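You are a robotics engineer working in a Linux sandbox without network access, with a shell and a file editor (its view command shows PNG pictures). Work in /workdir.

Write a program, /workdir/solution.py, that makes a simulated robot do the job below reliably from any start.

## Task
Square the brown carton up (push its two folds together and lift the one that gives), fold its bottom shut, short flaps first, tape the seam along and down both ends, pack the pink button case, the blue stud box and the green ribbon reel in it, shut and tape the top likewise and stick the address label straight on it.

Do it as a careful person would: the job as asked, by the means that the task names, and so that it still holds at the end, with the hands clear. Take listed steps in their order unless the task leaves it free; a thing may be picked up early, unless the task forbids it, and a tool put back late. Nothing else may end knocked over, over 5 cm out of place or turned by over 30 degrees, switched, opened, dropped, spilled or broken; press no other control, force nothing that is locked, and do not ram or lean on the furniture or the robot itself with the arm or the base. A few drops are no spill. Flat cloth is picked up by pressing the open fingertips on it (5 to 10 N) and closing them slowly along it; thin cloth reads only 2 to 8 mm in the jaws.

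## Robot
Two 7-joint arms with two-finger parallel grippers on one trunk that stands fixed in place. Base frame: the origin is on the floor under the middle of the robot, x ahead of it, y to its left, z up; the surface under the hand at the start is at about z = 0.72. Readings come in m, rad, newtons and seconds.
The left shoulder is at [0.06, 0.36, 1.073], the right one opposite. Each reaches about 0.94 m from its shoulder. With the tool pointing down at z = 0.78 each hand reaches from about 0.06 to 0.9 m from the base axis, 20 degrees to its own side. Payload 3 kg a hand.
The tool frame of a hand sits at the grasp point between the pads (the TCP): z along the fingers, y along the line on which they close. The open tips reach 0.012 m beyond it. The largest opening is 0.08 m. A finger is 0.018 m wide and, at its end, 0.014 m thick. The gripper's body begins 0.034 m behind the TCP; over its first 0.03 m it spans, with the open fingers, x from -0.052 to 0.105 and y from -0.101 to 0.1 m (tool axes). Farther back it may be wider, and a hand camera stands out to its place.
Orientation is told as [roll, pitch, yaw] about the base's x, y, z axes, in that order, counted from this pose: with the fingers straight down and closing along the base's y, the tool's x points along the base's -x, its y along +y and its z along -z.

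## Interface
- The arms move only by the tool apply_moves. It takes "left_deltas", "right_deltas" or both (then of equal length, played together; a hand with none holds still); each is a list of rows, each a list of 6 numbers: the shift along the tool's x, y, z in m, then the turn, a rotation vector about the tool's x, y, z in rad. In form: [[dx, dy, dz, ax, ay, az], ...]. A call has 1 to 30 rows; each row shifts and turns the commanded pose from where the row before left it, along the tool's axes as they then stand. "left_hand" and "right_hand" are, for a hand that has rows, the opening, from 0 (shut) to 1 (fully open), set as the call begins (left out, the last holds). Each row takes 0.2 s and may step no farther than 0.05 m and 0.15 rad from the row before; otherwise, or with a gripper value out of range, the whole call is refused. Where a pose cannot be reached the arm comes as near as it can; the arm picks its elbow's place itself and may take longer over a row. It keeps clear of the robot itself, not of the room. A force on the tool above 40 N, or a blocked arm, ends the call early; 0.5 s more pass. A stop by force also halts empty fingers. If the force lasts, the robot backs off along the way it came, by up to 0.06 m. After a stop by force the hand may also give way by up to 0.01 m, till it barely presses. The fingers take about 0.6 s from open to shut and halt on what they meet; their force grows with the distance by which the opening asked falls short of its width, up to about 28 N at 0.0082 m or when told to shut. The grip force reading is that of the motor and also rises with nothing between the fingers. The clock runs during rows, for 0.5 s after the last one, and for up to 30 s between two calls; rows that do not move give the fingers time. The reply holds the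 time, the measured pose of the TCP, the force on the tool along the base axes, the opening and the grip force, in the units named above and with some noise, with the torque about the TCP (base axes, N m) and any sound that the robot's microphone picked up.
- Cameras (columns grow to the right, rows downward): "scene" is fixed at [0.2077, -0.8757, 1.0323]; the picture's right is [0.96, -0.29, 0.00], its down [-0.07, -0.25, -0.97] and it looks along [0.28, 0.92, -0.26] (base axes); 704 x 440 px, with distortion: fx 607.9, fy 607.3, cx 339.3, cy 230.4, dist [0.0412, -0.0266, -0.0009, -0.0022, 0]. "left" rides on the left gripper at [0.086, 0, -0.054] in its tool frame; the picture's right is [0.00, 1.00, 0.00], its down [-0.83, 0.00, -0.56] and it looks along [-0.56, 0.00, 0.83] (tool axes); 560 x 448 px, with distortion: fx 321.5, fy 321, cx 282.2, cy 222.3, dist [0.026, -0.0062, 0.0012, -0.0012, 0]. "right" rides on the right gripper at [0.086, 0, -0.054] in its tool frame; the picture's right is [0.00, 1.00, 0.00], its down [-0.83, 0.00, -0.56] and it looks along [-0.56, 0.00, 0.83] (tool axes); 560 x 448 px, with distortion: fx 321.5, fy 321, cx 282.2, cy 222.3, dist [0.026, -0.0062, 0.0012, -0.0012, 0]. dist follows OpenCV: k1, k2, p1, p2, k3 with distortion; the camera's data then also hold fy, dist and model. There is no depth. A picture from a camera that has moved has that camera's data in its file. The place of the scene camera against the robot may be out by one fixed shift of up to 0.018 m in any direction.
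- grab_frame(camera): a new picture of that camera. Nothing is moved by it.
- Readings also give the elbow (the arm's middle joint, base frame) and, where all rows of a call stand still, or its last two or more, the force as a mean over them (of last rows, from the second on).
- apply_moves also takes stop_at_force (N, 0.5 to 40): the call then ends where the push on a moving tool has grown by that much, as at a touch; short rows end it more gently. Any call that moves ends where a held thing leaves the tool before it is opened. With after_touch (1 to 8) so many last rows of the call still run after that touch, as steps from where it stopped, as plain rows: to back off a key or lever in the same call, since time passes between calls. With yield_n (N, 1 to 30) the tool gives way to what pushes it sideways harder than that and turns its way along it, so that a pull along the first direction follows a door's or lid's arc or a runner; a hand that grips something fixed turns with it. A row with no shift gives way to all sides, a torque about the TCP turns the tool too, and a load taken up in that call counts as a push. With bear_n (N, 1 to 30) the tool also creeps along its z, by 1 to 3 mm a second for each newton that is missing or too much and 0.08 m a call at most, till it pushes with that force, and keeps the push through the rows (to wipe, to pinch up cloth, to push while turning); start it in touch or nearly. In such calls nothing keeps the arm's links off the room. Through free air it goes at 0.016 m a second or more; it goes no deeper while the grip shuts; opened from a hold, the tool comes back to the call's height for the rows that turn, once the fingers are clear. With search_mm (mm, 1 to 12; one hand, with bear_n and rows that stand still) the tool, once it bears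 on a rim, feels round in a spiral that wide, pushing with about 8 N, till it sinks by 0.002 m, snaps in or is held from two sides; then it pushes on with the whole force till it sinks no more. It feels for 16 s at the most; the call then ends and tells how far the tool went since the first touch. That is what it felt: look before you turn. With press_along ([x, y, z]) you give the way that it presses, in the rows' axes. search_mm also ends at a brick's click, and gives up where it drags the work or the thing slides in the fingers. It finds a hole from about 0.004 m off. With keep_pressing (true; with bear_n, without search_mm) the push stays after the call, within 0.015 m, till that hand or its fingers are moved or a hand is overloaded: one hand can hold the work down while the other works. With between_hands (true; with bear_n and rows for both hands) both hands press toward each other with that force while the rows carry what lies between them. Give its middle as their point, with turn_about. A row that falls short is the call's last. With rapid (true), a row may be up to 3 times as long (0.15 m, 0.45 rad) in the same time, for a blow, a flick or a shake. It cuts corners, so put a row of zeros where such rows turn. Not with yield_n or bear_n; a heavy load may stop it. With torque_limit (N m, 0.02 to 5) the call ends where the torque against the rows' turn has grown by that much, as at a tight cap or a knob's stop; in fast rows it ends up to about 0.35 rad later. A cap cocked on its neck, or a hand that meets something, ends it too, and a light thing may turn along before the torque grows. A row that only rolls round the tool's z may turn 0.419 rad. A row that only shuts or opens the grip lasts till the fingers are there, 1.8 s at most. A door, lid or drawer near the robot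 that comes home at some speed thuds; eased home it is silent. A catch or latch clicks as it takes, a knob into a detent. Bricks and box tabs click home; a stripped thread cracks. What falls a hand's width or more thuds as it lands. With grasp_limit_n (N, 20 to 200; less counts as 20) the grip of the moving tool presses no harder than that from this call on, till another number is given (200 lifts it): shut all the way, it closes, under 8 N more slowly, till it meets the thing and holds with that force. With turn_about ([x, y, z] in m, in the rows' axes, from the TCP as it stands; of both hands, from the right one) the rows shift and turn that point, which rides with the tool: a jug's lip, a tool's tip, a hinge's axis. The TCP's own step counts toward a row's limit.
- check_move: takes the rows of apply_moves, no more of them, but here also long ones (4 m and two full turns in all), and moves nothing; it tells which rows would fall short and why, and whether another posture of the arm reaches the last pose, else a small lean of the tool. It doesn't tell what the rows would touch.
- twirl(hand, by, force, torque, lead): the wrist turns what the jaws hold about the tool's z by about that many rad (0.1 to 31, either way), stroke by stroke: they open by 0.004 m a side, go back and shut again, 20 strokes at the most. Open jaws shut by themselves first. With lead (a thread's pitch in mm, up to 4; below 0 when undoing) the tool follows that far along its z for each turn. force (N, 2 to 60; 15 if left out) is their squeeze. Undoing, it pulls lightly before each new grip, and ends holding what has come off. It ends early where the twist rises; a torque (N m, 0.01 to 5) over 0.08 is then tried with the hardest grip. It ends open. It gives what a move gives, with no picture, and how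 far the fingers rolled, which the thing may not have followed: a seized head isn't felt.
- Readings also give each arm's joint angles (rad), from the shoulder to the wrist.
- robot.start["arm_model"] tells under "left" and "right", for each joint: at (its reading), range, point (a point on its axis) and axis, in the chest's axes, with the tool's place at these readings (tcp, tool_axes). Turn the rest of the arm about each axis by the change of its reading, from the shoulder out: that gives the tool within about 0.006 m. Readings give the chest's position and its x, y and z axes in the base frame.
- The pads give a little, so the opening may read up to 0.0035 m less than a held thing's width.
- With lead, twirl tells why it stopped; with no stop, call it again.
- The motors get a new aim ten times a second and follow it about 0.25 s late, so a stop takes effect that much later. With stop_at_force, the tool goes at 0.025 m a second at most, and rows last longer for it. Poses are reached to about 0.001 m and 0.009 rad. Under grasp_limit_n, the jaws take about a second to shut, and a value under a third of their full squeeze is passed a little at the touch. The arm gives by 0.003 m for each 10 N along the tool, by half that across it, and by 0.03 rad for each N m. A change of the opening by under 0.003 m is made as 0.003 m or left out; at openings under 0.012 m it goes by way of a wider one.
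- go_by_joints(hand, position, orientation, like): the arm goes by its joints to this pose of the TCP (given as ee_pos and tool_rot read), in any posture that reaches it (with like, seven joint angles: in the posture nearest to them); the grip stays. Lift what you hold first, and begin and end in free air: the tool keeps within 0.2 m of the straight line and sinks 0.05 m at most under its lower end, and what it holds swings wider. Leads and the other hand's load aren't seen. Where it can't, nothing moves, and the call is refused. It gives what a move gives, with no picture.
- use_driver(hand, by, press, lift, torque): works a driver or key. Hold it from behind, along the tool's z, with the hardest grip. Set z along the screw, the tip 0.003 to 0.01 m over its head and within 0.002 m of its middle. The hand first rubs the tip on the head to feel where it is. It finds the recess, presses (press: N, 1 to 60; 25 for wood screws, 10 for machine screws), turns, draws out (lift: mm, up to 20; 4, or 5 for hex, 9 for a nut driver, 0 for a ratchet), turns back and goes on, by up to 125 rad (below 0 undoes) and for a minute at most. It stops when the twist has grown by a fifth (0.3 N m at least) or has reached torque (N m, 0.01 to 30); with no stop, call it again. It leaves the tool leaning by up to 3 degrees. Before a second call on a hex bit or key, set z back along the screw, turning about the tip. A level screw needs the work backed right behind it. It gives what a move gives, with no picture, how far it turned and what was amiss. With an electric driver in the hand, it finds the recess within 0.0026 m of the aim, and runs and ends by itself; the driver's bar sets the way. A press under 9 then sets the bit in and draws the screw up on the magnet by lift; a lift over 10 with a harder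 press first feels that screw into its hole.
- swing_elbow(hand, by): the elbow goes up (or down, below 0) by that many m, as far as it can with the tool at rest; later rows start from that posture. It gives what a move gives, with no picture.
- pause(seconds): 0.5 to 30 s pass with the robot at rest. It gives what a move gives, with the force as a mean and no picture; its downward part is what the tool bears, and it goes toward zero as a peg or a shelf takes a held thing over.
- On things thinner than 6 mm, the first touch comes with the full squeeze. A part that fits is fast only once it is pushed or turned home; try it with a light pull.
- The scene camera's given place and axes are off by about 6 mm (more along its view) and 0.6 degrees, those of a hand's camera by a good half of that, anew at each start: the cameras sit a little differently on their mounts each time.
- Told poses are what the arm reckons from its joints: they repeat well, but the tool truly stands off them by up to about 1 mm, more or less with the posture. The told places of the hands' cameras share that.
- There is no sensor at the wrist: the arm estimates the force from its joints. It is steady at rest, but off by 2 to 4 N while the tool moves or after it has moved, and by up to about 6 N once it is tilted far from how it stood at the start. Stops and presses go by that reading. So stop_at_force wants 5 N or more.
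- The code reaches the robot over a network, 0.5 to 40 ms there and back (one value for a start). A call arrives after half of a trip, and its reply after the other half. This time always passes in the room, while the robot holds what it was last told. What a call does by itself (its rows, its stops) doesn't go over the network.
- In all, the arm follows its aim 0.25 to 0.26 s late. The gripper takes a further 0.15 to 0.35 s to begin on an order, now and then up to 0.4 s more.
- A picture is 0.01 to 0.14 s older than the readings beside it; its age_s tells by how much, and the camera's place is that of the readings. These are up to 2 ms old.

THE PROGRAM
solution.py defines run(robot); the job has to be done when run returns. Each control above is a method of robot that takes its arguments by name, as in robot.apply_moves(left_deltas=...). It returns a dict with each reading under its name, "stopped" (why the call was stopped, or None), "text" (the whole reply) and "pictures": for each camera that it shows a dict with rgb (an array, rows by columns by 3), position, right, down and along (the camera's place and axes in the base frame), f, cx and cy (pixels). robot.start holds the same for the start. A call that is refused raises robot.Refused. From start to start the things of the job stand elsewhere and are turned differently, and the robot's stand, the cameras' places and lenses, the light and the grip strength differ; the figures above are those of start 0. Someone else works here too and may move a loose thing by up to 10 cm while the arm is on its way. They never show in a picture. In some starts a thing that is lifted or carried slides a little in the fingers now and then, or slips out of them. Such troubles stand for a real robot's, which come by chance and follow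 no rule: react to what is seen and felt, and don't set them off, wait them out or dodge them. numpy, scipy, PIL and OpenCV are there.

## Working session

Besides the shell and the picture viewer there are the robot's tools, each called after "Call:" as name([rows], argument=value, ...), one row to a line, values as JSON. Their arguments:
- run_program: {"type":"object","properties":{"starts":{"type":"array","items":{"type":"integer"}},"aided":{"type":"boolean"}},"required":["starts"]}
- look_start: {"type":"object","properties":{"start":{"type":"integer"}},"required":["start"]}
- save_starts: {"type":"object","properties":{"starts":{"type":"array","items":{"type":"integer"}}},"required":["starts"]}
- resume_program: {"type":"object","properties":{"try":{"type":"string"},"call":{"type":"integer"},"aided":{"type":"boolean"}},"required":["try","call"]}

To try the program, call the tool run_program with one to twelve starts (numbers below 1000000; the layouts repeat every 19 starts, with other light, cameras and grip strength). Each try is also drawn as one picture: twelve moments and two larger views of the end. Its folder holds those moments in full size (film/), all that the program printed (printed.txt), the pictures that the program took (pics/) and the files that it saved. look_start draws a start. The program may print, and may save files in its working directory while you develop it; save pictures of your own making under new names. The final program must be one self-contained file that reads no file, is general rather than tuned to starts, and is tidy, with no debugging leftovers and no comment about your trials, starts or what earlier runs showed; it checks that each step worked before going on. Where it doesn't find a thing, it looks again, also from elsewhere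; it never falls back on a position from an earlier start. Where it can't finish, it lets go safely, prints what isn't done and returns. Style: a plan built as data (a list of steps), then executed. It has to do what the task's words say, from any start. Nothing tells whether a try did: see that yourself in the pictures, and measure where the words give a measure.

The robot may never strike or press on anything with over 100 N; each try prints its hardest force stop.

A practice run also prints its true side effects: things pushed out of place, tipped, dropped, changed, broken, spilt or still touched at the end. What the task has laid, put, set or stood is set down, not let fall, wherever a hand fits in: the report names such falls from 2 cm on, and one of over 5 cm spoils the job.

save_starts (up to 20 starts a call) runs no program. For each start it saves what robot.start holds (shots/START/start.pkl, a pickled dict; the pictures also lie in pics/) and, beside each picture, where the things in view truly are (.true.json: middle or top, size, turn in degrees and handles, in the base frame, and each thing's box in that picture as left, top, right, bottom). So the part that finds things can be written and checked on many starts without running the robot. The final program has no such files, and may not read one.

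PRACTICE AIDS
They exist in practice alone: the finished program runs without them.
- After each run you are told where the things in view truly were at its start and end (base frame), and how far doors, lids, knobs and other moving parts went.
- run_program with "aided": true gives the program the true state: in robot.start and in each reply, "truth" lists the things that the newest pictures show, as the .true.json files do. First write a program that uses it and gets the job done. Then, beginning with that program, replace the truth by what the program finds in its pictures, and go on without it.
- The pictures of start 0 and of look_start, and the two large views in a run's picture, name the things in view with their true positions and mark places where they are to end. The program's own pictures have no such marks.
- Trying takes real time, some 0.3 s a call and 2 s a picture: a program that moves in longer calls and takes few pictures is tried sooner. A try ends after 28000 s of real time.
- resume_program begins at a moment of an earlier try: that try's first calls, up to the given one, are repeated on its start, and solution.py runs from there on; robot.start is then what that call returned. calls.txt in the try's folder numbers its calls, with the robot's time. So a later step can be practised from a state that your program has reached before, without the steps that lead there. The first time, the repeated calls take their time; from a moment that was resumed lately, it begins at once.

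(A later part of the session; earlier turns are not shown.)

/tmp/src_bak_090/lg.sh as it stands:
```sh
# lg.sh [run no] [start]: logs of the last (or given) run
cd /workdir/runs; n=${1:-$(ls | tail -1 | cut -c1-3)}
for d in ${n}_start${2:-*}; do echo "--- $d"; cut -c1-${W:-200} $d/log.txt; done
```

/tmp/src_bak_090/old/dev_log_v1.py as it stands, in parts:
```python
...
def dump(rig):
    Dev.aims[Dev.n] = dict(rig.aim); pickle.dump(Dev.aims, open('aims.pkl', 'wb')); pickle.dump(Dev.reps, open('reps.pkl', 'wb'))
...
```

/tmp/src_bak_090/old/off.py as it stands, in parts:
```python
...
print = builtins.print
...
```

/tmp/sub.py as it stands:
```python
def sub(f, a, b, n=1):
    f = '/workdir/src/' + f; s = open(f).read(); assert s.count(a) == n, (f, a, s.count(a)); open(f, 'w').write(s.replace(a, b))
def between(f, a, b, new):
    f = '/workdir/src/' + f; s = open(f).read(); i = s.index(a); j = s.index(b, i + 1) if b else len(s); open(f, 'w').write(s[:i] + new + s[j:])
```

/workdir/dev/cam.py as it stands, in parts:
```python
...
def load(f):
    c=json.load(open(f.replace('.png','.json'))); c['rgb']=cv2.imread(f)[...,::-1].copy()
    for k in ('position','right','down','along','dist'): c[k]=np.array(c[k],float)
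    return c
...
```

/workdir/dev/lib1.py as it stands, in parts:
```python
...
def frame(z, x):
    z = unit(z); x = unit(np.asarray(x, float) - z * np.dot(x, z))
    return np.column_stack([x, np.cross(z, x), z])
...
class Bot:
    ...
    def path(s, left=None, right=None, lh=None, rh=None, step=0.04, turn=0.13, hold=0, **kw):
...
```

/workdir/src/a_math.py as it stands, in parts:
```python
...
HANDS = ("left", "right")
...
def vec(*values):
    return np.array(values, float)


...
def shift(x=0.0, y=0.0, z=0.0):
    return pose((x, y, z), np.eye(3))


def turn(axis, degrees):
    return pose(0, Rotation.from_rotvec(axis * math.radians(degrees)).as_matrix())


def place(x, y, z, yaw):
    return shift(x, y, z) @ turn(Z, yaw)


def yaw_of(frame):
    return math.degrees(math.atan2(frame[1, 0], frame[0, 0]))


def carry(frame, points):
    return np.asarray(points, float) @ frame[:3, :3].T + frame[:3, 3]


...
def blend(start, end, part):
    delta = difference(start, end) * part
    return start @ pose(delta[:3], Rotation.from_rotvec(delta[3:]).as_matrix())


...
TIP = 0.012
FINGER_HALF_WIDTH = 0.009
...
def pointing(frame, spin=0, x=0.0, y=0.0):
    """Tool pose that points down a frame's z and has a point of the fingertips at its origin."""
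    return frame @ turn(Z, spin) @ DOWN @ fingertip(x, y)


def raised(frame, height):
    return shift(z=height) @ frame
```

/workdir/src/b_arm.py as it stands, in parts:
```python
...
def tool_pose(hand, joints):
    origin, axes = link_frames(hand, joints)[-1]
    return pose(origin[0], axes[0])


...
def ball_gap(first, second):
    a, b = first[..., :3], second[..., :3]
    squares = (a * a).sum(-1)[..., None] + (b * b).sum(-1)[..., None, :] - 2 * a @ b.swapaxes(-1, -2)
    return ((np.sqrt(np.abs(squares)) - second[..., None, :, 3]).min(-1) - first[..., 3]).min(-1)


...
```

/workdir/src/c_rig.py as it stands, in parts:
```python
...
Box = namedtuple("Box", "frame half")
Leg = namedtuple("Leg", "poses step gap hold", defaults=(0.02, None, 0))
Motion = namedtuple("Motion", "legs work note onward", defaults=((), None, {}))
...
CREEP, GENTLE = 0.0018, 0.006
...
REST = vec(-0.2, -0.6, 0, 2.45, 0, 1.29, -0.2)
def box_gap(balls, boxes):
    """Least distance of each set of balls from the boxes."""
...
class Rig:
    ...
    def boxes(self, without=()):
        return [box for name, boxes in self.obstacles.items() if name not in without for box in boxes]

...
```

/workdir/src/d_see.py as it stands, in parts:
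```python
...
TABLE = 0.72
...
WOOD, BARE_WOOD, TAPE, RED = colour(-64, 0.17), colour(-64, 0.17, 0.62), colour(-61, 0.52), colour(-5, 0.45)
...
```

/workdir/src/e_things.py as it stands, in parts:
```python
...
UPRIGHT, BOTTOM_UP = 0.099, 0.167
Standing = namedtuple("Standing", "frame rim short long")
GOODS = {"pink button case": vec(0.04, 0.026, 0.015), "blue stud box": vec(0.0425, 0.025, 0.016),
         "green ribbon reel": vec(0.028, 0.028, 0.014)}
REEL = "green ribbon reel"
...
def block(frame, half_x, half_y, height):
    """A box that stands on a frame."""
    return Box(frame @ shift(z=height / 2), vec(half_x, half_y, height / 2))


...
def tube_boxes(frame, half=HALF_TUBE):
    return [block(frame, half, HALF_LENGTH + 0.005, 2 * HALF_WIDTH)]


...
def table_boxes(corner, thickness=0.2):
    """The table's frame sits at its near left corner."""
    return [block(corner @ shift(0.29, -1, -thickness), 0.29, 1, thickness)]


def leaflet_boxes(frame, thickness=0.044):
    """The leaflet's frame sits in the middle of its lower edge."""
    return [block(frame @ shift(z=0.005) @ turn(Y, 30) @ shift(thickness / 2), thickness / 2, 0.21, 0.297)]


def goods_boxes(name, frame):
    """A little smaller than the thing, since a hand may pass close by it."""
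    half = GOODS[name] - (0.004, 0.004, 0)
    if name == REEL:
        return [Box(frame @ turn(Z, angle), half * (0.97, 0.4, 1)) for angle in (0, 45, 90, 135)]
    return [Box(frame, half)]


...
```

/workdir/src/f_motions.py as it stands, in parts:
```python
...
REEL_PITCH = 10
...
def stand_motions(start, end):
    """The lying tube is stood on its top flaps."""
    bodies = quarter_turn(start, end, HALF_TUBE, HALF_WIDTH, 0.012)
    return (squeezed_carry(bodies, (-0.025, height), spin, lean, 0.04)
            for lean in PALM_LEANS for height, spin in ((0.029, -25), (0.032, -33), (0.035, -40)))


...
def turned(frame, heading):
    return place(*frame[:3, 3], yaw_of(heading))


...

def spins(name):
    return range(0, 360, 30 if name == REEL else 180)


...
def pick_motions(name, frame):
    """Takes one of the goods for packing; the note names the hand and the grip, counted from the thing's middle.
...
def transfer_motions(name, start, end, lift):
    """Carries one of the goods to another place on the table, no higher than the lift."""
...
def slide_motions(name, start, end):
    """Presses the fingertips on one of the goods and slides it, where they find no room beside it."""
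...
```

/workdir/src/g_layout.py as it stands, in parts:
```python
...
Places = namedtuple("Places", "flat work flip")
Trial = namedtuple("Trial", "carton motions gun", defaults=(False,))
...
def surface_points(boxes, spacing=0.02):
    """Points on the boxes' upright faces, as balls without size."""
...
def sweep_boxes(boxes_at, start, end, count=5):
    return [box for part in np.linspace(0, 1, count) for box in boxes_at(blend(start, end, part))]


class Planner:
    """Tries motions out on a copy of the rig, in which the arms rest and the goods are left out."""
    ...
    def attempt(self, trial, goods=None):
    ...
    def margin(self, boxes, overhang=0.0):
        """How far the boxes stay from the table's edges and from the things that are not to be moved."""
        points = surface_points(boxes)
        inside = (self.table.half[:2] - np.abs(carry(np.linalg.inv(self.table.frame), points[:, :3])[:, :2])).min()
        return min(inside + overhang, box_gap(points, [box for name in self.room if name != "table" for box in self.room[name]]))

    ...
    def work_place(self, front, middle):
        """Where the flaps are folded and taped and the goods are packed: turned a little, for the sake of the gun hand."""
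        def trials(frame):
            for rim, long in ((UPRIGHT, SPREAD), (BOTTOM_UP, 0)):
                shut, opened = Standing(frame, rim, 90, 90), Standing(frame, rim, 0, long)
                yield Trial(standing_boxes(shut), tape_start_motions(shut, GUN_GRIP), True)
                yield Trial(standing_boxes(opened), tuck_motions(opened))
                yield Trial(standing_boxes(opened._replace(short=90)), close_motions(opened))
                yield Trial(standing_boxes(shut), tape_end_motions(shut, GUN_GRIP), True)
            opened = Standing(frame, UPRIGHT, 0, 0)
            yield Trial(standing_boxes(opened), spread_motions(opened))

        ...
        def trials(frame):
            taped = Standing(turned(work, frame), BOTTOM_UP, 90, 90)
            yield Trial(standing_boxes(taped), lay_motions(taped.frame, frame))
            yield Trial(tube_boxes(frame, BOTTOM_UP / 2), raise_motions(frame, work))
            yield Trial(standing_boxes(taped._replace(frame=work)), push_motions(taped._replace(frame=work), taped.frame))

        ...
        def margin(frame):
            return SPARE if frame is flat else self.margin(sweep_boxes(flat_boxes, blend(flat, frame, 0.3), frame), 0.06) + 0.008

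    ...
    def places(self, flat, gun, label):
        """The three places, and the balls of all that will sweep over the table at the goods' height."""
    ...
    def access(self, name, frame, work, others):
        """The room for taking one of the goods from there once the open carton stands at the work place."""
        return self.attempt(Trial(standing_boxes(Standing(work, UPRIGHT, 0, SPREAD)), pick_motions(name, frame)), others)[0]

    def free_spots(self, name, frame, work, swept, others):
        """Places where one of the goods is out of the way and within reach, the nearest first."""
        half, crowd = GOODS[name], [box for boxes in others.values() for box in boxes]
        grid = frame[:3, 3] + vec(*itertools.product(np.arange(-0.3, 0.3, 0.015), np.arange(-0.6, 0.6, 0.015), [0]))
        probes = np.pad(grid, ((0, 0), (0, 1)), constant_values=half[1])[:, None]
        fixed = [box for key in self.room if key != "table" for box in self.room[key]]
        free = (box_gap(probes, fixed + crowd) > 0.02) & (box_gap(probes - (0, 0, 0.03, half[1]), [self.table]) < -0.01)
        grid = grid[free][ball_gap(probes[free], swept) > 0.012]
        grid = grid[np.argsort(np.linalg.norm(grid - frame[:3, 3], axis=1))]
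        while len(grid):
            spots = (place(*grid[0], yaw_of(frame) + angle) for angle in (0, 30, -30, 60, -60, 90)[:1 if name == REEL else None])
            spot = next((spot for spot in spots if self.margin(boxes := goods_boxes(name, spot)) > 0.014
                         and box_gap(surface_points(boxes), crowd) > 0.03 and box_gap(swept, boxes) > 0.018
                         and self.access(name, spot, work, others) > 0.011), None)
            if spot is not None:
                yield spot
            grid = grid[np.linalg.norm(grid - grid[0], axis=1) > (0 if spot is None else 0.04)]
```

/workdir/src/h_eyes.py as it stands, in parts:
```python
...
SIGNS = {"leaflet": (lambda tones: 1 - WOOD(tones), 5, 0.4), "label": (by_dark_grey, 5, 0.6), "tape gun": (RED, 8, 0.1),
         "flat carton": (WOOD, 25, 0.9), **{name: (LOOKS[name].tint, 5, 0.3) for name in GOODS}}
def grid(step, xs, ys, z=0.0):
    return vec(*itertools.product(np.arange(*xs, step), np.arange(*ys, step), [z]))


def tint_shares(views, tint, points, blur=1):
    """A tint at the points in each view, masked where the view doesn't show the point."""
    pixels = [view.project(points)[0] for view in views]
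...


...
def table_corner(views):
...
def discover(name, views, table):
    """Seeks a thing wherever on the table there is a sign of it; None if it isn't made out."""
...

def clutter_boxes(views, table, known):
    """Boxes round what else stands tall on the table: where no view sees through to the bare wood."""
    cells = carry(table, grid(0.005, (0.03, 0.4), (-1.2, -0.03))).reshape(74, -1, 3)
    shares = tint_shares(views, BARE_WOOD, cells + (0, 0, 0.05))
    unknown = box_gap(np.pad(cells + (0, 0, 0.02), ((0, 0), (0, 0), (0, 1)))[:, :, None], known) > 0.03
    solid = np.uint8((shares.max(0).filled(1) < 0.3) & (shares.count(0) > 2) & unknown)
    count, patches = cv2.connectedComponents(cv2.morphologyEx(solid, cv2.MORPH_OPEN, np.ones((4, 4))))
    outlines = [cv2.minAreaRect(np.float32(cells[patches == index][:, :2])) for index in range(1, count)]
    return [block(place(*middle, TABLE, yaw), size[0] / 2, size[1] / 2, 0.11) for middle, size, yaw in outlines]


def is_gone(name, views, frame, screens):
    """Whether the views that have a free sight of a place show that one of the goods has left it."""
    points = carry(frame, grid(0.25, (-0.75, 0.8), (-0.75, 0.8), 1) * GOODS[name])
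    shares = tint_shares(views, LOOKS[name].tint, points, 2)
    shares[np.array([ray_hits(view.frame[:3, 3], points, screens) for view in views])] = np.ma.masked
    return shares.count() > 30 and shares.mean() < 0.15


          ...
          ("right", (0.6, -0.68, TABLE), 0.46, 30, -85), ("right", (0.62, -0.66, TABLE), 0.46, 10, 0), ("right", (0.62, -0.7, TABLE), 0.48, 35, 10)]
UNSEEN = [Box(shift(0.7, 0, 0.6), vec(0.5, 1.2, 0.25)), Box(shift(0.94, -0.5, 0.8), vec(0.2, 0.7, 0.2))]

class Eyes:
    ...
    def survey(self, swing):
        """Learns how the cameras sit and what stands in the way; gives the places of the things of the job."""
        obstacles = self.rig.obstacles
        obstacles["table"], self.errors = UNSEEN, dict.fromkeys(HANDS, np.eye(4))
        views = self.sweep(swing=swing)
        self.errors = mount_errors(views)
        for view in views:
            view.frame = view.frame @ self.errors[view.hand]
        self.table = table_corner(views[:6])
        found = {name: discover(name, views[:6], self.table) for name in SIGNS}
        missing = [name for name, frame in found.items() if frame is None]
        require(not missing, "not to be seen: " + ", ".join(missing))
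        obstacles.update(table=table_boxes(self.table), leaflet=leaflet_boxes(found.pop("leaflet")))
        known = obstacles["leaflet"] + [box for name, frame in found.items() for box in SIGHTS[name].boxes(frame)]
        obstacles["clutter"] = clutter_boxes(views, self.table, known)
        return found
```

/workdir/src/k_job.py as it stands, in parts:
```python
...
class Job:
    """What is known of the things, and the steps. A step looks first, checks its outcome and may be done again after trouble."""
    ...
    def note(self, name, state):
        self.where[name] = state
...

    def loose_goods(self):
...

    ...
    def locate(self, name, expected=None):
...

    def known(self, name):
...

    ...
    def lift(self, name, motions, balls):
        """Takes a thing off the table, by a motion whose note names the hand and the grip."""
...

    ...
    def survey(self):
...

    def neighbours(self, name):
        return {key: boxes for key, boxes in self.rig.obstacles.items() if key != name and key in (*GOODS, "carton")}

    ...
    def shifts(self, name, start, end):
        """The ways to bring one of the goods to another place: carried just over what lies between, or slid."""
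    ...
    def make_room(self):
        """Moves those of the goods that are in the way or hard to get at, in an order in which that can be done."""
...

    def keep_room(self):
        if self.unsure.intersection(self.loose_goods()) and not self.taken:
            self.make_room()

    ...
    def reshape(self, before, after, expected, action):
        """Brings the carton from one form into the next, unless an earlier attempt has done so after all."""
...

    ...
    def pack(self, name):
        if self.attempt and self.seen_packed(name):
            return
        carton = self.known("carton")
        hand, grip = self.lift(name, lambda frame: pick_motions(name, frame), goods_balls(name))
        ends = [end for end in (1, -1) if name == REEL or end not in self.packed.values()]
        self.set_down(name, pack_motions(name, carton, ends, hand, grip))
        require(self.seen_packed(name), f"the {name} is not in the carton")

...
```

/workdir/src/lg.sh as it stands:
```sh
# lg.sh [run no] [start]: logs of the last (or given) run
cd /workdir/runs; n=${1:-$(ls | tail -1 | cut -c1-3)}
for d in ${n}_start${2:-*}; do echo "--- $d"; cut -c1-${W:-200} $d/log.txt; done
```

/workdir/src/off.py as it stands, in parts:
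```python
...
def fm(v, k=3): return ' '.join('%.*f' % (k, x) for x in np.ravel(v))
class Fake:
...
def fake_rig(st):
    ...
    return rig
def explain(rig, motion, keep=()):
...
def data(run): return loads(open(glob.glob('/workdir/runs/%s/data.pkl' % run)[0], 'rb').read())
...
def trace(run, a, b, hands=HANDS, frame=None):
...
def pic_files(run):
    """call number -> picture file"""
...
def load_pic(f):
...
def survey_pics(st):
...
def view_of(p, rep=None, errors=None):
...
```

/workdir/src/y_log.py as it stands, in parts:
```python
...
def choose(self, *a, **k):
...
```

```bash
cd /workdir/src; W=400 bash lg.sh
```

```text
--- 090_start19
== 0 @0 t=0 (0s) look the table over
   (33 leaflet 0.743 -0.210 0.853 -90.0 -> 0.743 -0.880 0.853 -90.0 t0)
   places 0.375 -0.097 3 | 0.400 -0.182 -16 | 0.440 -0.182 0 clutter ['0.53 -0.83 0.02 0.03', '0.51 -0.65 0.02 0.01', '0.54 -0.91 0.02 0.03', '0.58 -0.62 0.01 0.02', '0.65 -0.96 0.03 0.00', '0.65 -0.86 0.02 0.00', '0.65 -0.74 0.02 0.00']
== 1 @36 t=40 (130s) move the goods out of the way
== end @36 t=40 (130s) cpu 44 {'go_by_joints': 29, 'apply_moves': 11, 'grab_frame': 10}
--- 090_start21
== 0 @0 t=0 (0s) look the table over
   (34 leaflet 0.730 -0.221 0.853 -90.0 -> 0.743 -0.880 0.853 -90.0 t0)
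Could not look the table over: there is no room on the table to work in
== 0 @37 t=43 (141s) look the table over
   (50 leaflet 0.743 -0.880 0.853 -90.0 -> 0.730 -0.221 0.853 -90.0 t0)
   (70 leaflet 0.730 -0.221 0.853 -90.0 -> 0.743 -0.880 0.853 -90.0 t0)
Could not look the table over: there is no room on the table to work in
== 0 @73 t=113 (272s) look the table over
   (88 leaflet 0.743 -0.880 0.853 -90.0 -> 0.730 -0.221 0.853 -90.0 t0)
   (108 leaflet 0.730 -0.221 0.853 -90.0 -> 0.743 -0.880 0.853 -90.0 t0)
Could not look the table over: there is no room on the table to work in
== 0 @111 t=190 (405s) look the table over
   (124 leaflet 0.743 -0.880 0.853 -90.0 -> 0.730 -0.221 0.853 -90.0 t0)
   STOP 136 stopped (right hand): the force on the tool passed its limit at 42 N (the readings are from after the stop); the commanded pose is now the measured one
Could not look the table over: stopped (right hand): the force on the tool passed its limit at 42 N (the readings are from after the stop); the commanded pose is now the measured one
Not done: look the table over; move the goods out of the way; slide the flat carton to where there is room; square the carton up; stand it bottom up; fold the short bottom flaps in; fold the long bottom flaps down; take the tape gun; tape the bottom; put the tape gun back; check the bottom tape; set the carton straight; lay it on its side; stand it upright; spread the long top flaps; pack the pink
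== end @139 t=258 (457s) cpu 172 {'go_by_joints': 184, 'apply_moves': 37, 'grab_frame': 35}
--- 090_start30
== 0 @0 t=0 (0s) look the table over
   (33 leaflet 0.843 -0.210 0.853 -90.0 -> 0.843 -0.880 0.853 -90.0 t0)
   places 0.470 -0.086 3 | 0.470 -0.171 -22 | 0.510 -0.171 0 clutter ['0.61 -0.65 0.02 0.02', '0.62 -0.91 0.01 0.01', '0.62 -0.88 0.01 0.01', '0.68 -0.70 0.02 0.01', '0.69 -0.62 0.02 0.02', '0.74 -0.85 0.01 0.01', '0.74 -0.75 0.02 0.01']
== 1 @36 t=41 (103s) move the goods out of the way
== end @36 t=41 (103s) cpu 30 {'go_by_joints': 28, 'apply_moves': 10, 'grab_frame': 10}
--- 090_start34
== 0 @0 t=0 (0s) look the table over
   places 0.375 -0.172 3 | 0.400 -0.257 -16 | 0.440 -0.257 0 clutter ['0.42 -0.79 0.01 0.01', '0.54 -0.92 0.07 0.05', '0.50 -0.75 0.02 0.02', '0.59 -0.80 0.02 0.02', '0.59 -0.71 0.02 0.02', '0.65 -0.94 0.06 0.00', '0.65 -0.81 0.05 0.00']
== 1 @37 t=42 (135s) move the goods out of the way
== end @37 t=42 (135s) cpu 50 {'go_by_joints': 32, 'apply_moves': 10, 'grab_frame': 9}
```

```bash
cd /workdir/src; cat >> off.py <<'E'
def surveyed(run, k=0):
    """a Job after the survey of a run, without the places"""
    f = '/tmp/off/sv_%s_%d.pkl' % (run, k); D = data(run); P = pic_files(run); calls = sorted(P)[9 * k:9 * k + 9]
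    job = Job(Fake(D['reps'][calls[-1]]))
    if not os.path.exists(f):
        job.eyes.sweep = lambda **_: [view_of(load_pic(P[n]), D['reps'][n]) for n in calls]
        found = job.eyes.survey(0); pickle.dump((found, {n: [tuple(b) for b in bs] for n, bs in job.rig.obstacles.items()}, job.eyes.table), open(f, 'wb'))
    found, obs, job.eyes.table = pickle.load(open(f, 'rb')); job.rig.obstacles = {n: [Box(*b) for b in bs] for n, bs in obs.items()}
    for n, s in found.items(): job.note(n, s)
    for h in HANDS: job.rig.reading[h + '_joint angles'] = list(REST); job.rig.aim[h] = tool_pose(h, REST)
    return job
E
cat > /tmp/a.py <<'E'
exec(open('/workdir/src/off.py').read())
trace('090_start21',131,136,hands=('right',))
print(open('/workdir/runs/090_start21/calls.txt').read().split('\n')[133:137])
job=surveyed('090_start21'); print(fm(job.eyes.table[:2,3]), fm(job.rig.obstacles['leaflet'][0].frame[:3,3]), yaw_of(job.rig.obstacles['leaflet'][0].frame))
P=Planner(job.rig); P.rig.loud=1
def bp(c,m,tr,f=P.best_place):
    c=list(c)
    for fr in c[:3]:
        o=[]
        for x in tr(fr):
            r,mo=P.attempt(x); o.append('%d'%(1000*r)+(' (%s)'%explain(P.rig,mo) if r<0.012 else ''))
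        print(fm(fr[:2,3]),round(yaw_of(fr)),'m%d'%(1000*m(fr)),o)
    r=f(c,m,tr); print('->',fm(r[0][:2,3]),round(yaw_of(r[0]))); return r
P.best_place=bp
try: P.places(*(job.where[name] for name in ("flat carton", "tape gun", "label")))
except Trouble as e: print(e)
E
python3 /tmp/a.py
```

```text
131 go_by t=247.5 r p 0.5601 -0.3415 1.0671 e -0.0 0.3 0.0 F 0.4 1.4 -0.4 g 0.08 q 
132 go_by t=249.0 r p 0.6205 -0.2084 1.0339 e 0.3 0.4 -0.2 F 1.3 -0.9 -1.2 g 0.08 q 
133 apply t=250.1 r p 0.6204 -0.2089 1.0341 e 0.2 -0.1 -0.0 F 1.3 -0.9 -1.3 g 0.08 q 
135 go_by t=251.9 r p 0.7429 -0.3321 1.0587 e 0.1 -0.3 0.5 F -0.2 0.9 -2.5 g 0.08 q 
136 go_by t=253.1 r p 0.7605 -0.3694 1.0621 e 0.0 0.0 0.0 F 0.3 1.7 -0.7 g 0.08 q 
['134 250.2 s grab_frame', '135 251.9 s go_by_joints', '136 253.1 s go_by_joints', '137 254.8 s go_by_joints']
0.255 0.195 0.726 -0.221 0.843 -0.6389325470525044
0.400 -0.164 -16 m54 ['40', '25', '12', '60', '40', '26', '32', '56', '25']
0.388 -0.164 -16 m42 ['38', '13', '18', '60', '36', '21', '32', '60', '26']
0.400 -0.189 -16 m54 ['38', '23', '12', '60', '42', '26', '32', '53', '28']
-> 0.388 -0.139 -16
0.428 -0.139 0 m70 ['15', '41', '53']
0.408 -0.139 0 m52 ['17', '41', '53']
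0.428 -0.159 0 m72 ['19', '41', '53']
-> 0.428 -0.139 0
0.419 -0.117 -3 m18 ['-10 (-10 r:gun b40 @18%; 7 l:feeder b46 @51%)', '0 (0 l:feeder b42 @83%; 21 r:gun b46 @83%)']
0.375 -0.079 3 m35 ['11 (11 r:gun b41 @18%; 20 l:feeder b41 @51%)', '0 (0 l:feeder b42 @84%; 21 r:gun b46 @84%)', '30']
0.355 -0.079 3 m40 ['16', '0 (0 l:feeder b42 @84%; 21 r:gun b46 @84%)', '27']
there is no room on the table to work in
```

```bash
cd /workdir/src; cat > /tmp/e.py <<'E'
exec(open('/tmp/sub.py').read())
sub('e_things.py','''def leaflet_boxes(''','''def wall_boxes(corner):
    return [block(corner @ shift(0.68), 0.1, 2, 1)]


def leaflet_boxes(''')
sub('h_eyes.py','''UNSEEN = [Box(shift(0.7, 0, 0.6), vec(0.5, 1.2, 0.25)), Box(shift(0.94, -0.5, 0.8), vec(0.2, 0.7, 0.2))]''',
 '''UNSEEN = [Box(shift(0.7, 0, 0.6), vec(0.5, 1.2, 0.25)), Box(shift(0.94, -0.5, 0.8), vec(0.2, 0.7, 0.2)), *wall_boxes(shift(0.22, 0, TABLE))]''')
sub('h_eyes.py','table=table_boxes(self.table), leaflet','table=table_boxes(self.table), wall=wall_boxes(self.table), leaflet')
sub('h_eyes.py','size[0] / 2, size[1] / 2, 0.11)','*np.maximum(vec(*size) / 2, 0.019), 0.11)')
sub('h_eyes.py','grid(0.005, (0.03, 0.4), (-1.2, -0.03))).reshape(74, -1, 3)','grid(0.005, (0.03, 0.378), (-1.2, -0.03))).reshape(70, -1, 3)')
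sub('g_layout.py','''        def trials(frame):
            for rim, long''','''        def trials(frame):
            tube = turned(frame, np.eye(4))
            yield Trial(tube_boxes(tube), stand_motions(tube, frame))
            for rim, long''')
E
python3 /tmp/e.py
cat >> off.py <<'E'
def layout_job(st):
    """a Job after a survey from the pictures of 070/071, with true cones"""
    f = '/tmp/off/lay_%d.pkl' % st
    if not os.path.exists(f):
        P = survey_pics(st); V = [view_of(P[k]) for k in (0, 1, 2, 4, 5, 6)]; E = pickle.load(open('/tmp/off/cal_s%d.pkl' % st, 'rb'))
        for v in V: v.frame = v.frame @ E[v.hand]
        t = table_corner(V); pickle.dump((t, {n: discover(n, V, t) for n in SIGNS}), open(f, 'wb'))
    table, found = pickle.load(open(f, 'rb')); rig = fake_rig(st); job = Job(rig.robot); job.rig = job.eyes.rig = rig; job.eyes.table = table
    rig.obstacles.update(table=table_boxes(table), wall=wall_boxes(table), leaflet=leaflet_boxes(found.pop('leaflet')))
    for n, s in found.items(): job.note(n, s)
    return job
E
cat > /tmp/t.py <<'E'
exec(open('/workdir/src/off.py').read())
for st in (range(int(sys.argv[1]),19,2) if len(sys.argv)<3 else map(int,sys.argv[2:])):
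    job=layout_job(st); rig=job.rig; L=np.array(rig.L[:2]); t=time.time(); P=Planner(rig); rooms=[]
    def bp(c,m,tr,f=P.best_place):
        fr,sw=f(c,m,tr); rooms.append(min(m(fr),*(P.attempt(x)[0] for x in tr(fr)))); return fr,sw
    P.best_place=bp
    try: pl,swept=P.places(*(job.where[name] for name in ("flat carton", "tape gun", "label")))
    except Trouble as e: print(st,e,rooms); continue
    t1=time.time()-t; out=[]; job.places,job.swept=pl,swept; pickle.dump((tuple(pl),swept),open('/tmp/off/places_%d.pkl'%st,'wb'))
    def act(name,motions):
        r,_,m=rig.choose(motions(job.where[name])); e=list(m.legs[-1].poses[-1].values())[0]
        out.append('%s %s->%s %s %d'%(name[:4],fm(job.where[name][:2,3]-L,2),fm(e[:2,3]-L,2),m.note or 'slide',1000*r)); return m
    job.act=act; job.locate=job.note
    job.make_room()
    out.append('acc '+fm([1000*job.access(n) for n in GOODS],0)+' gap '+fm([1000*box_gap(swept,rig.obstacles[n]) for n in GOODS],0))
    print(st,fm(L,2),'T',fm(job.eyes.table[:2,3]-L),'%.0fs %.0fs'%(t1,time.time()-t),'|',' | '.join('%s %d'%(fm(f[:2,3]-L,2),round(yaw_of(f))) for f in pl),'' if pl.flat is job.where['flat carton'] else 'drag',fm(vec(*rooms)*1000,0),out,flush=True)
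E
OMP_NUM_THREADS=1 timeout 570 python3 /tmp/t.py 0 > /tmp/o1 2>&1 & OMP_NUM_THREADS=1 timeout 570 python3 /tmp/t.py 1 > /tmp/o2 2>&1; wait; cat /tmp/o1 /tmp/o2
```

```text
0 0.74 -0.21 T -0.488 0.405 11s 94s | -0.37 0.11 3 | -0.34 0.00 -16 | -0.30 0.00 0 drag 16 20 16 ['acc 28 20 5 gap 18 25 38']
2 0.73 -0.22 T -0.475 0.416 37s 147s | -0.38 0.14 3 | -0.31 0.06 -26 | -0.27 0.06 0 drag 15 16 15 ['gree -0.15 0.14->0.01 0.36 left 6', 'acc 29 -13 12 gap 12 -3 228']
4 0.79 -0.16 T -0.488 0.405 7s 10s | -0.37 0.11 3 | -0.37 0.03 -19 | -0.33 0.03 0 drag 20 21 22 ['blue -0.31 0.30->-0.36 0.30 slide 22', 'acc 17 14 14 gap 12 19 30']
6 0.74 -0.16 T -0.488 0.410 6s 34s | -0.31 0.08 4 | -0.34 0.00 -16 | -0.30 0.00 0  20 20 16 ['blue -0.33 0.27->-0.27 0.33 slide 9', 'gree -0.14 0.17->-0.33 0.26 left 6', 'acc 35 14 24 gap 41 19 18']
8 0.74 -0.11 T -0.488 0.405 10s 23s | -0.37 0.09 3 | -0.34 -0.02 -16 | -0.30 -0.02 0 drag 19 23 20 ['pink -0.44 0.26->-0.44 0.27 left 25', 'blue -0.31 0.25->-0.33 0.28 left 25', 'gree -0.16 0.01->-0.16 0.10 left 31', 'acc 28 20 15 gap 19 24 22']
10 0.79 -0.31 T -0.488 0.405 7s 12s | -0.37 0.12 1 | -0.37 0.02 -19 | -0.33 0.02 0  19 19 16 ['blue -0.27 0.32->-0.26 0.32 slide 6', 'gree -0.19 0.12->-0.17 0.12 left 21', 'acc 48 21 20 gap 12 24 32']
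12 0.84 -0.26 T -0.488 0.405 20s 22s | -0.37 0.12 3 | -0.36 0.01 -32 | -0.32 0.01 0 drag 17 20 22 ['pink -0.42 0.30->-0.44 0.32 left 39', 'acc 55 26 19 gap 19 15 30']
1 0.79 -0.16 T -0.488 0.410 8s 17s | -0.37 0.11 3 | -0.37 0.02 -19 | -0.33 0.02 0 drag 20 23 19 ['blue -0.31 0.27->-0.29 0.28 slide 23', 'gree -0.18 0.06->-0.15 0.09 left 38', 'acc 27 20 14 gap 12 18 46']
3 0.74 -0.26 T -0.488 0.410 7s 11s | -0.39 0.11 3 | -0.34 0.03 -16 | -0.30 0.03 0 drag 18 18 16 ['gree -0.14 0.15->-0.19 0.22 left 20', 'acc 25 14 20 gap 11 21 32']
5 0.74 -0.31 T -0.488 0.410 7s 14s | -0.40 0.11 6 | -0.34 0.04 -16 | -0.30 0.04 0  22 20 18 ['blue -0.26 0.29->-0.27 0.26 left 15', 'gree -0.19 0.14->-0.17 0.17 left 20', 'acc 20 13 12 gap 10 30 28']
7 0.84 -0.20 T -0.489 0.397 10s 19s | -0.37 0.11 3 | -0.37 0.03 -22 | -0.33 0.03 0 drag 16 19 17 ['blue -0.33 0.27->-0.27 0.28 slide 9', 'gree -0.15 0.17->-0.15 0.08 slide 7', 'acc 55 20 13 gap 12 20 36']
9 0.83 -0.26 T -0.473 0.456 10s 14s | -0.36 0.15 3 | -0.36 0.07 -22 | -0.32 0.07 0 drag 16 26 25 ['pink -0.39 0.29->-0.18 0.20 left 20', 'acc 13 10 56 gap 26 11 14']
11 0.84 -0.21 T -0.488 0.410 10s 33s | -0.37 0.12 3 | -0.37 0.04 -22 | -0.33 0.04 0 drag 16 23 29 ['blue -0.37 0.30->-0.45 0.33 slide 27', 'pink -0.36 0.23->-0.34 0.32 slide 37', 'acc 21 31 18 gap 18 22 32']
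13 0.84 -0.26 T -0.488 0.405 24s 33s | -0.37 0.12 3 | -0.36 0.03 -32 | -0.32 0.03 0 drag 17 19 21 ['pink -0.43 0.25->-0.45 0.33 left 30', 'blue -0.33 0.29->-0.32 0.31 slide 20', 'gree -0.16 0.14->-0.16 0.16 left 20', 'acc 38 27 13 gap 23 19 33']
15 0.74 -0.31 T -0.488 0.410 18s 38s | -0.39 0.14 3 | -0.34 0.03 -21 | -0.30 0.03 0 drag 16 21 16 ['pink -0.42 0.29->-0.46 -0.24 right 9', 'gree -0.17 0.10->-0.17 0.15 left 23', 'acc 12 25 11 gap 21 13 20']
17 0.74 -0.21 T -0.488 0.405 28s 48s | -0.37 0.15 3 | -0.37 0.06 -11 | -0.33 0.06 0 drag 16 18 16 ['pink -0.44 0.32->-0.42 0.34 left 35', 'blue -0.32 0.27->-0.33 0.34 left 19', 'gree -0.17 0.08->-0.17 -0.01 left 48', 'acc 19 21 12 gap 18 18 40']
```

```bash
cd /workdir/src; cat > /tmp/e.py <<'E'
exec(open('/tmp/sub.py').read())
between('f_motions.py','def slide_motions(','def pack_motions','''def slide_motions(name, start, end):
    """Presses the fingertips on one of the goods and slides it, where they find no room beside it."""
    for lean, spin, hand in itertools.product((0, -25, 25), range(0, 360, 45), HANDS):
        def at(part, height):
            top = blend(start, end, part) @ shift(z=GOODS[name][2] + height) @ turn(Z, spin)
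            return {hand: pointing(top @ turn(Y, lean), 0, -FINGER_HALF_WIDTH * np.sign(lean))}

        yield Motion([Leg([at(0, 0.12), at(0, 0.012)], gap=0.02), Leg([at(0, -0.0015)], CREEP),
                      Leg([at(part, -0.0015) for part in np.linspace(0.25, 1, 4)], 0.004), Leg([at(1, 0.12)])], (name,))


''')
E
python3 /tmp/e.py; cat > /tmp/a.py <<'E'
exec(open('/workdir/src/off.py').read())
for lean in (-25,25):
    T=pointing(turn(Y,lean),0,-FINGER_HALF_WIDTH*np.sign(lean)); print(lean,[fm(carry(T,(x,0,TIP))[2],4) for x in (-.009,.009)])
for st,name in ((0,REEL),(2,'blue stud box')):
    job=layout_job(st); rig=job.rig; pl,swept=pickle.load(open('/tmp/off/places_%d.pkl'%st,'rb')); job.places=Places(*pl); job.swept=swept; f=job.where[name]
    for title,ms in (('transfer',transfer_motions(name,f,f,0.025)),('slide',slide_motions(name,f,f)),('pick',pick_motions(name,f))):
        t=time.time(); r,_,m=rig.choose(ms,enough=0.012); print(st,title,'%d'%(1000*r),explain(rig,m),'%.1fs'%(time.time()-t))
    t=time.time()
    for sw in (swept,swept[:1]):
      for spot in itertools.islice(Planner(rig).free_spots(name,f,job.places.work,sw,job.neighbours(name)),4):
        r,_,m=rig.choose(job.shifts(name,f,spot),enough=0.012); print('  ',fm(spot[:2,3]),round(yaw_of(spot)),'%d'%(1000*r),explain(rig,m),'%.1fs'%(time.time()-t),flush=True)
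E
python3 /tmp/a.py
```

```text
-25 ['0.0076', '0.0000']
25 ['0.0000', '0.0076']
0 transfer -1 -1 l:leaflet b35 @40%; 14 l:carton b54 @40% 0.8s
0 slide 7 7 l:feeder b41 @42%; 22 l:leaflet b35 @47% 0.3s
0 pick 4 4 l:feeder b41 @52%; 6 l:leaflet b46 @58% 0.4s
   0.471 0.066 -5 -1 -1 l:leaflet b35 @29%; 4 l:feeder b57 @79% 9.5s
   0.711 0.111 -5 -6 -6 l:feeder b53 @79%; 9 l:leaflet b58 @29% 18.0s
   0.696 0.156 -5 -7 -7 l:feeder b36 @79%; -1 l:leaflet b41 @29% 28.7s
   0.741 0.141 -5 -6 -6 l:feeder b41 @26%; 9 l:leaflet b58 @29% 32.8s
   0.471 0.051 -5 -1 -1 l:leaflet b35 @29%; 7 l:feeder b47 @79% 37.9s
   0.711 0.111 -5 -6 -6 l:feeder b53 @79%; 9 l:leaflet b58 @29% 51.1s
   0.426 0.051 -5 -1 -1 l:leaflet b35 @29%; 14 l:carton b54 @26% 58.3s
   0.696 0.156 -5 -7 -7 l:feeder b36 @79%; -1 l:leaflet b41 @29% 64.6s
2 transfer -6 -6 l:feeder b35 @36%; 18 l:carton b53 @40% 0.4s
2 slide 20 20 l:feeder b58 @31%; 30 l:stand b13 @0% 0.3s
2 pick 2 2 l:feeder b35 @52%; 13 l:carton b53 @58% 0.2s
   0.701 0.129 65 -15 -15 l:feeder b35 @29%; 15 l:leaflet b53 @79% 6.7s
   0.746 0.144 155 -16 -16 l:feeder b40 @26%; 28 l:wall b46 @81% 20.4s
   0.746 -0.441 65 -1000 unreachable 29.1s
   0.656 -0.486 95 -6 -6 r:feeder b35 @21%; -3 r:leaflet b35 @67% 29.8s
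   0.701 0.129 65 -15 -15 l:feeder b35 @29%; 15 l:leaflet b53 @79% 37.4s
   0.746 0.144 155 -16 -16 l:feeder b40 @26%; 28 l:wall b46 @81% 49.5s
   0.356 -0.426 155 -15 -15 r:feeder b35 @24%; -10 r:gun b59 @80% 57.4s
   0.746 -0.441 65 -1000 unreachable 58.7s
```

```bash
cd /workdir/src; cat > /tmp/e.py <<'E'
exec(open('/tmp/sub.py').read())
between('f_motions.py','def spins(name):','def slide_motions','''def ways_to_take(name):
    """Grips counted from the middle of one of the goods, with the fingers' play, the thing's spin and the hand.

    A box is taken aslant near one end: under an upright hand, its other end then reaches down to the carton's floor.
    """
    half = GOODS[name]
    grips = [pointing(shift(0.014 - half[0], 0, half[2] - 0.014) @ turn(Y, -pitch)) for pitch in (24, 12, 0)]
    if name == REEL:
        grips = [pointing(shift(z=half[2] - 0.016) @ turn(Y, pitch)) for pitch in (REEL_PITCH, 0, 22)]
    return itertools.product(grips, (0.01, 0.005), range(0, 360, 30 if name == REEL else 180), HANDS)


def take_legs(name, hand, tool, play):
    return [Leg([{hand: raised(tool, 0.13)}, {hand: raised(tool, 0.035)}], gap=2 * GOODS[name][1] + 2 * play),
            Leg([{hand: tool}], 0.008), Leg([{hand: tool}], gap=0, hold=1)]


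def pick_motions(name, frame):
    """Takes one of the goods for packing; the note names the hand and the grip."""
    for grip, play, spin, hand in ways_to_take(name):
        tool = frame @ turn(Z, spin) @ grip
        yield Motion(take_legs(name, hand, tool, play) + [Leg([{hand: raised(tool, 0.15)}])], (name,), (hand, grip))


def transfer_motions(name, start, end, lift):
    """Carries one of the goods to another place on the table, no higher than the lift."""
    for grip, play, spin, hand in ways_to_take(name):
        tools = [blend(start, end, part) @ turn(Z, spin) @ grip for part in np.linspace(0, 1, 5)]
        last = raised(tools[-1], 0.002)
        yield Motion(take_legs(name, hand, tools[0], play) + [
            Leg([{hand: raised(tool, lift)} for tool in tools] + [{hand: raised(last, 0.012)}]), Leg([{hand: last}], 0.005),
            Leg([{hand: last}], gap=2 * GOODS[name][1] + 0.012, hold=1), Leg([{hand: raised(last, 0.13)}])], (name,), hand)


''')
between('g_layout.py','    def free_spots(',None,'''    def free_spots(self, name, frame, swept, crowd):
        """Places for one of the goods that are clear of the swept balls and the crowd of boxes, the nearest first."""
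        grid = frame[:3, 3] + vec(*itertools.product(np.arange(-0.3, 0.3, 0.015), np.arange(-0.75, 0.75, 0.015), [0]))
        probes = np.pad(grid, ((0, 0), (0, 1)), constant_values=GOODS[name][1])[:, None]
        fixed = [box for key in self.room if key != "table" for box in self.room[key]]
        free = (box_gap(probes, fixed + crowd) > 0.012) & (box_gap(probes - (0, 0, 0.03, GOODS[name][1]), [self.table]) < -0.01)
        grid = grid[free][ball_gap(probes[free], swept) > 0.012]
        grid = grid[np.argsort(np.linalg.norm(grid - frame[:3, 3], axis=1))]
        while len(grid):
            spots = (place(*grid[0], yaw_of(frame) + angle) for angle in (0, 30, -30, 60, -60, 90)[:1 if name == REEL else None])
            spots = [spot for spot in spots if self.margin(boxes := goods_boxes(name, spot)) > 0.014
                     and box_gap(surface_points(boxes), crowd) > 0.02 and box_gap(swept, boxes) > 0.018]
            yield from spots
            grid = grid[np.linalg.norm(grid - grid[0], axis=1) > (0.025 if spots else 0)]
''')
between('k_job.py','    def neighbours(self','    def keep_room','''    def grip_room(self, name, frame):
        return self.rig.choose(pick_motions(name, frame), enough=0.012)[0]

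    def later_room(self, name, frame):
        others = {key: self.rig.obstacles[key] for key in self.loose_goods() if key != name}
        return Planner(self.rig).access(name, frame, self.places.work, others)

    def shifts(self, name, start, end, carried):
        """The ways to bring one of the goods to another place: carried just over what lies between, or slid."""
        way = surface_points(sweep_boxes(lambda frame: goods_boxes(name, frame), start, end, 15), 0.01)
        around = self.rig.boxes((name, "table"))
        needed = min(0.012, box_gap(surface_points(goods_boxes(name, start), 0.01), around) - 0.002)
        free = [lift for lift in (0, 0.025, 0.05, 0.1)[:None if carried else 1] if box_gap(way + (0, 0, lift, 0), around) > needed]
        if free and carried:
            yield from transfer_motions(name, start, end, max(free[0], 0.025))
        if 0 in free:
            yield from slide_motions(name, start, end)

    def relocate(self, name, swept, room_at):
        """Brings one of the goods to the nearest place outside the swept room where it can be taken; tells whether there was one."""
        start, carried = self.where[name], self.grip_room(name, self.where[name]) > 0.006
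        crowd = [box for key in (*self.loose_goods(), "carton") if key != name for box in self.rig.obstacles[key]]
        spots = (spot for spot in Planner(self.rig).free_spots(name, start, swept, crowd) if any(self.shifts(name, start, spot, carried)))
        for spot in itertools.islice(spots, 60):
            if room_at(name, spot) > 0.011 and self.rig.choose(self.shifts(name, start, spot, carried), enough=0.012)[0] > 0.006:
                self.act(name, lambda frame: self.shifts(name, frame, spot, carried))
                self.locate(name, spot)
                return True
        return False

    def loosen(self, name):
        """Slides one of the goods out from where a hand has no room to take it; tells whether it did."""
        return self.grip_room(name, self.known(name)) < 0.007 and self.relocate(name, np.zeros((1, 4)), self.grip_room)

    def make_room(self):
        """Moves those of the goods that are in the way, in an order in which that can be done."""
        for _ in range(3 * len(GOODS)):
            frames = {name: self.known(name) for name in self.loose_goods()}
            blocking = [name for name in frames if box_gap(self.swept, goods_boxes(name, frames[name])) < 0.01]
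            if not any(self.relocate(name, self.swept, self.later_room) for name in blocking) and not any(map(self.loosen, blocking)):
                break

''')
sub('k_job.py','''        carton = self.known("carton")
        hand, grip''','''        carton = self.known("carton")
        self.loosen(name)
        hand, grip''')
between('h_eyes.py','def clutter_boxes(','def is_gone','''def clutter_boxes(views, table, known, level, height):
    """Boxes of a height round what else reaches up to a level: where no view sees through to the bare wood."""
    cells = carry(table, grid(0.005, (0.03, 0.378), (-1.2, -0.03))).reshape(70, -1, 3)
    shares = tint_shares(views, BARE_WOOD, cells + (0, 0, level))
    unknown = box_gap(np.pad(cells + (0, 0, 0.02), ((0, 0), (0, 0), (0, 1)))[:, :, None], known) > 0.03
    solid = np.uint8((shares.max(0).filled(1) < 0.3) & (shares.count(0) > 2) & unknown)
    count, patches = cv2.connectedComponents(cv2.morphologyEx(solid, cv2.MORPH_OPEN, np.ones((4, 4))))
    outlines = [cv2.minAreaRect(np.float32(cells[patches == index][:, :2])) for index in range(1, count)]
    return [block(place(*middle, TABLE, yaw), *np.maximum(vec(*size) / 2, 0.019), height) for middle, size, yaw in outlines]


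''')
sub('h_eyes.py','clutter_boxes(views, self.table, known)','clutter_boxes(views, self.table, known, 0.055, 0.11) + clutter_boxes(views, self.table, known, 0.006, 0.012)')
sub('off.py',"    for n, s in found.items(): job.note(n, s)\n    return job\n","    rig.obstacles['clutter'] += [Box(shift(rig.L[0] + x, rig.L[1] + y, 0.72), vec(0.025, 0.025, 0.012)) for x, y in ((-0.331, -0.412), (-0.326, -0.5), (-0.406, -0.46))]\n    for n, s in found.items(): job.note(n, s)\n    return job\n")
E
python3 /tmp/e.py; rm -f /tmp/off/sv_*
cat > /tmp/t.py <<'E'
exec(open('/workdir/src/off.py').read())
for st in (range(int(sys.argv[1]),19,2) if len(sys.argv)<3 else map(int,sys.argv[2:])):
    job=layout_job(st); rig=job.rig; L=np.array(rig.L[:2]); t=time.time(); P=Planner(rig); rooms=[]; pf='/tmp/off/places_%d.pkl'%st
    def bp(c,m,tr,f=P.best_place):
        fr,sw=f(c,m,tr); rooms.append(min(m(fr),*(P.attempt(x)[0] for x in tr(fr)))); return fr,sw
    P.best_place=bp
    if os.environ.get('PLAN') or not os.path.exists(pf):
        try: pl,swept=P.places(*(job.where[name] for name in ("flat carton", "tape gun", "label")))
        except Trouble as e: print(st,e,rooms); continue
        pickle.dump((tuple(pl),swept),open(pf,'wb'))
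    pl,swept=pickle.load(open(pf,'rb')); pl=Places(*pl)
    t1=time.time()-t; out=[]; job.places,job.swept=pl,swept
    def act(name,motions):
        r,_,m=rig.choose(motions(job.where[name])); e=list(m.legs[-1].poses[-1].values())[0]
        out.append('%s %s->%s %s %d'%(name[:4],fm(job.where[name][:2,3]-L,2),fm(e[:2,3]-L,2),m.note or 'slide',1000*r)); return m
    job.act=act; job.locate=job.note
    job.make_room()
    out.append('gap '+fm([1000*box_gap(swept,rig.obstacles[n]) for n in GOODS],0))
    job.note('carton',Standing(pl.work,UPRIGHT,0,-59))
    for n in GOODS: job.loosen(n); out.append('%d'%(1000*job.grip_room(n,job.where[n]))); del rig.obstacles[n]
    print(st,'%.0fs %.0fs'%(t1,time.time()-t),'|',' | '.join('%s %d'%(fm(f[:2,3]-L,2),round(yaw_of(f))) for f in pl) if rooms else '',fm(vec(*rooms)*1000,0),'; '.join(out),flush=True)
E
OMP_NUM_THREADS=1 timeout 570 python3 /tmp/t.py 0 > /tmp/o1 2>&1 & OMP_NUM_THREADS=1 timeout 570 python3 /tmp/t.py 1 > /tmp/o2 2>&1; wait; cat /tmp/o1 /tmp/o2
```

```text
0 0s 30s |   gap 18 25 38; 28; 25; 4
2 0s 22s |   gree -0.15 0.14->0.01 0.36 left 9; blue -0.27 0.29->-0.27 0.29 slide 10; blue -0.27 0.29->-0.30 0.35 left 21; gap 12 19 228; 28; 24; 11
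4 0s 2s |   blue -0.31 0.30->-0.36 0.30 slide 22; gap 12 19 30; 14; 25; 13
6 0s 2s |   blue -0.33 0.27->-0.27 0.33 slide 20; gap 41 19 35; 13; 12; 7
8 0s 36s |   pink -0.44 0.26->-0.46 0.28 left 18; blue -0.31 0.25->-0.34 0.28 left 20; gap 19 24 21; 16; 25; -13
10 0s 32s |   gap 12 18 19; 48; blue -0.27 0.32->-0.27 0.32 slide 21; 30; 3
12 0s 2s |   pink -0.42 0.30->-0.44 0.29 left 23; gap 19 15 30; 55; 25; 12
14 0s 43s |   blue -0.27 0.27->-0.29 0.27 slide 13; blue -0.30 0.27->-0.07 -0.32 right 12; gap 12 139 20; 31; 12; -9
16 7s 9s | -0.37 0.09 3 | -0.34 0.01 -16 | -0.30 0.01 0 21 21 23 gap 13 12 49; 25; 25; 10
18 6s 12s | -0.37 0.09 3 | -0.35 0.00 -16 | -0.31 0.00 0 22 19 19 pink -0.38 0.24->-0.40 0.27 left 20; gap 19 31 11; 29; blue -0.30 0.30->-0.32 0.30 slide 15; 15; gree -0.20 0.14->-0.17 0.14 slide 6; 12
1 0s 32s |   blue -0.31 0.27->-0.29 0.28 slide 23; gap 12 18 22; 26; 25; -7
3 0s 32s |   gap 11 21 31; 16; 23; 3
5 0s 12s |   gree -0.19 0.14->-0.17 -0.08 right 26; gap 10 20 25; 12; blue -0.26 0.29->-0.25 0.29 slide 35; 12; 10
7 0s 5s |   blue -0.33 0.27->-0.29 0.33 slide 42; gap 12 19 43; 54; 32; gree -0.15 0.17->-0.17 0.17 slide 11; 16
9 0s 2s |   pink -0.39 0.29->-0.43 0.35 left 21; gap 18 11 14; 32; 10; 55
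11 0s 12s |   pink -0.36 0.23->-0.16 -0.16 right 7; blue -0.37 0.30->-0.45 0.30 left 19; gap 19 22 32; 17; 57; 11
13 0s 6s |   pink -0.43 0.25->-0.44 0.36 left 41; blue -0.33 0.29->-0.32 0.31 slide 20; gap 23 19 27; 37; 27; gree -0.16 0.14->-0.16 0.11 slide 12; 12
15 0s 13s |   pink -0.42 0.29->-0.27 -0.33 right 15; gree -0.17 0.10->-0.17 0.15 left 26; gap 23 13 20; 12; 25; 11
17 0s 33s |   pink -0.44 0.32->-0.45 0.35 left 18; blue -0.32 0.27->-0.34 0.34 left 22; gap 18 18 50; 19; 25; 0
```

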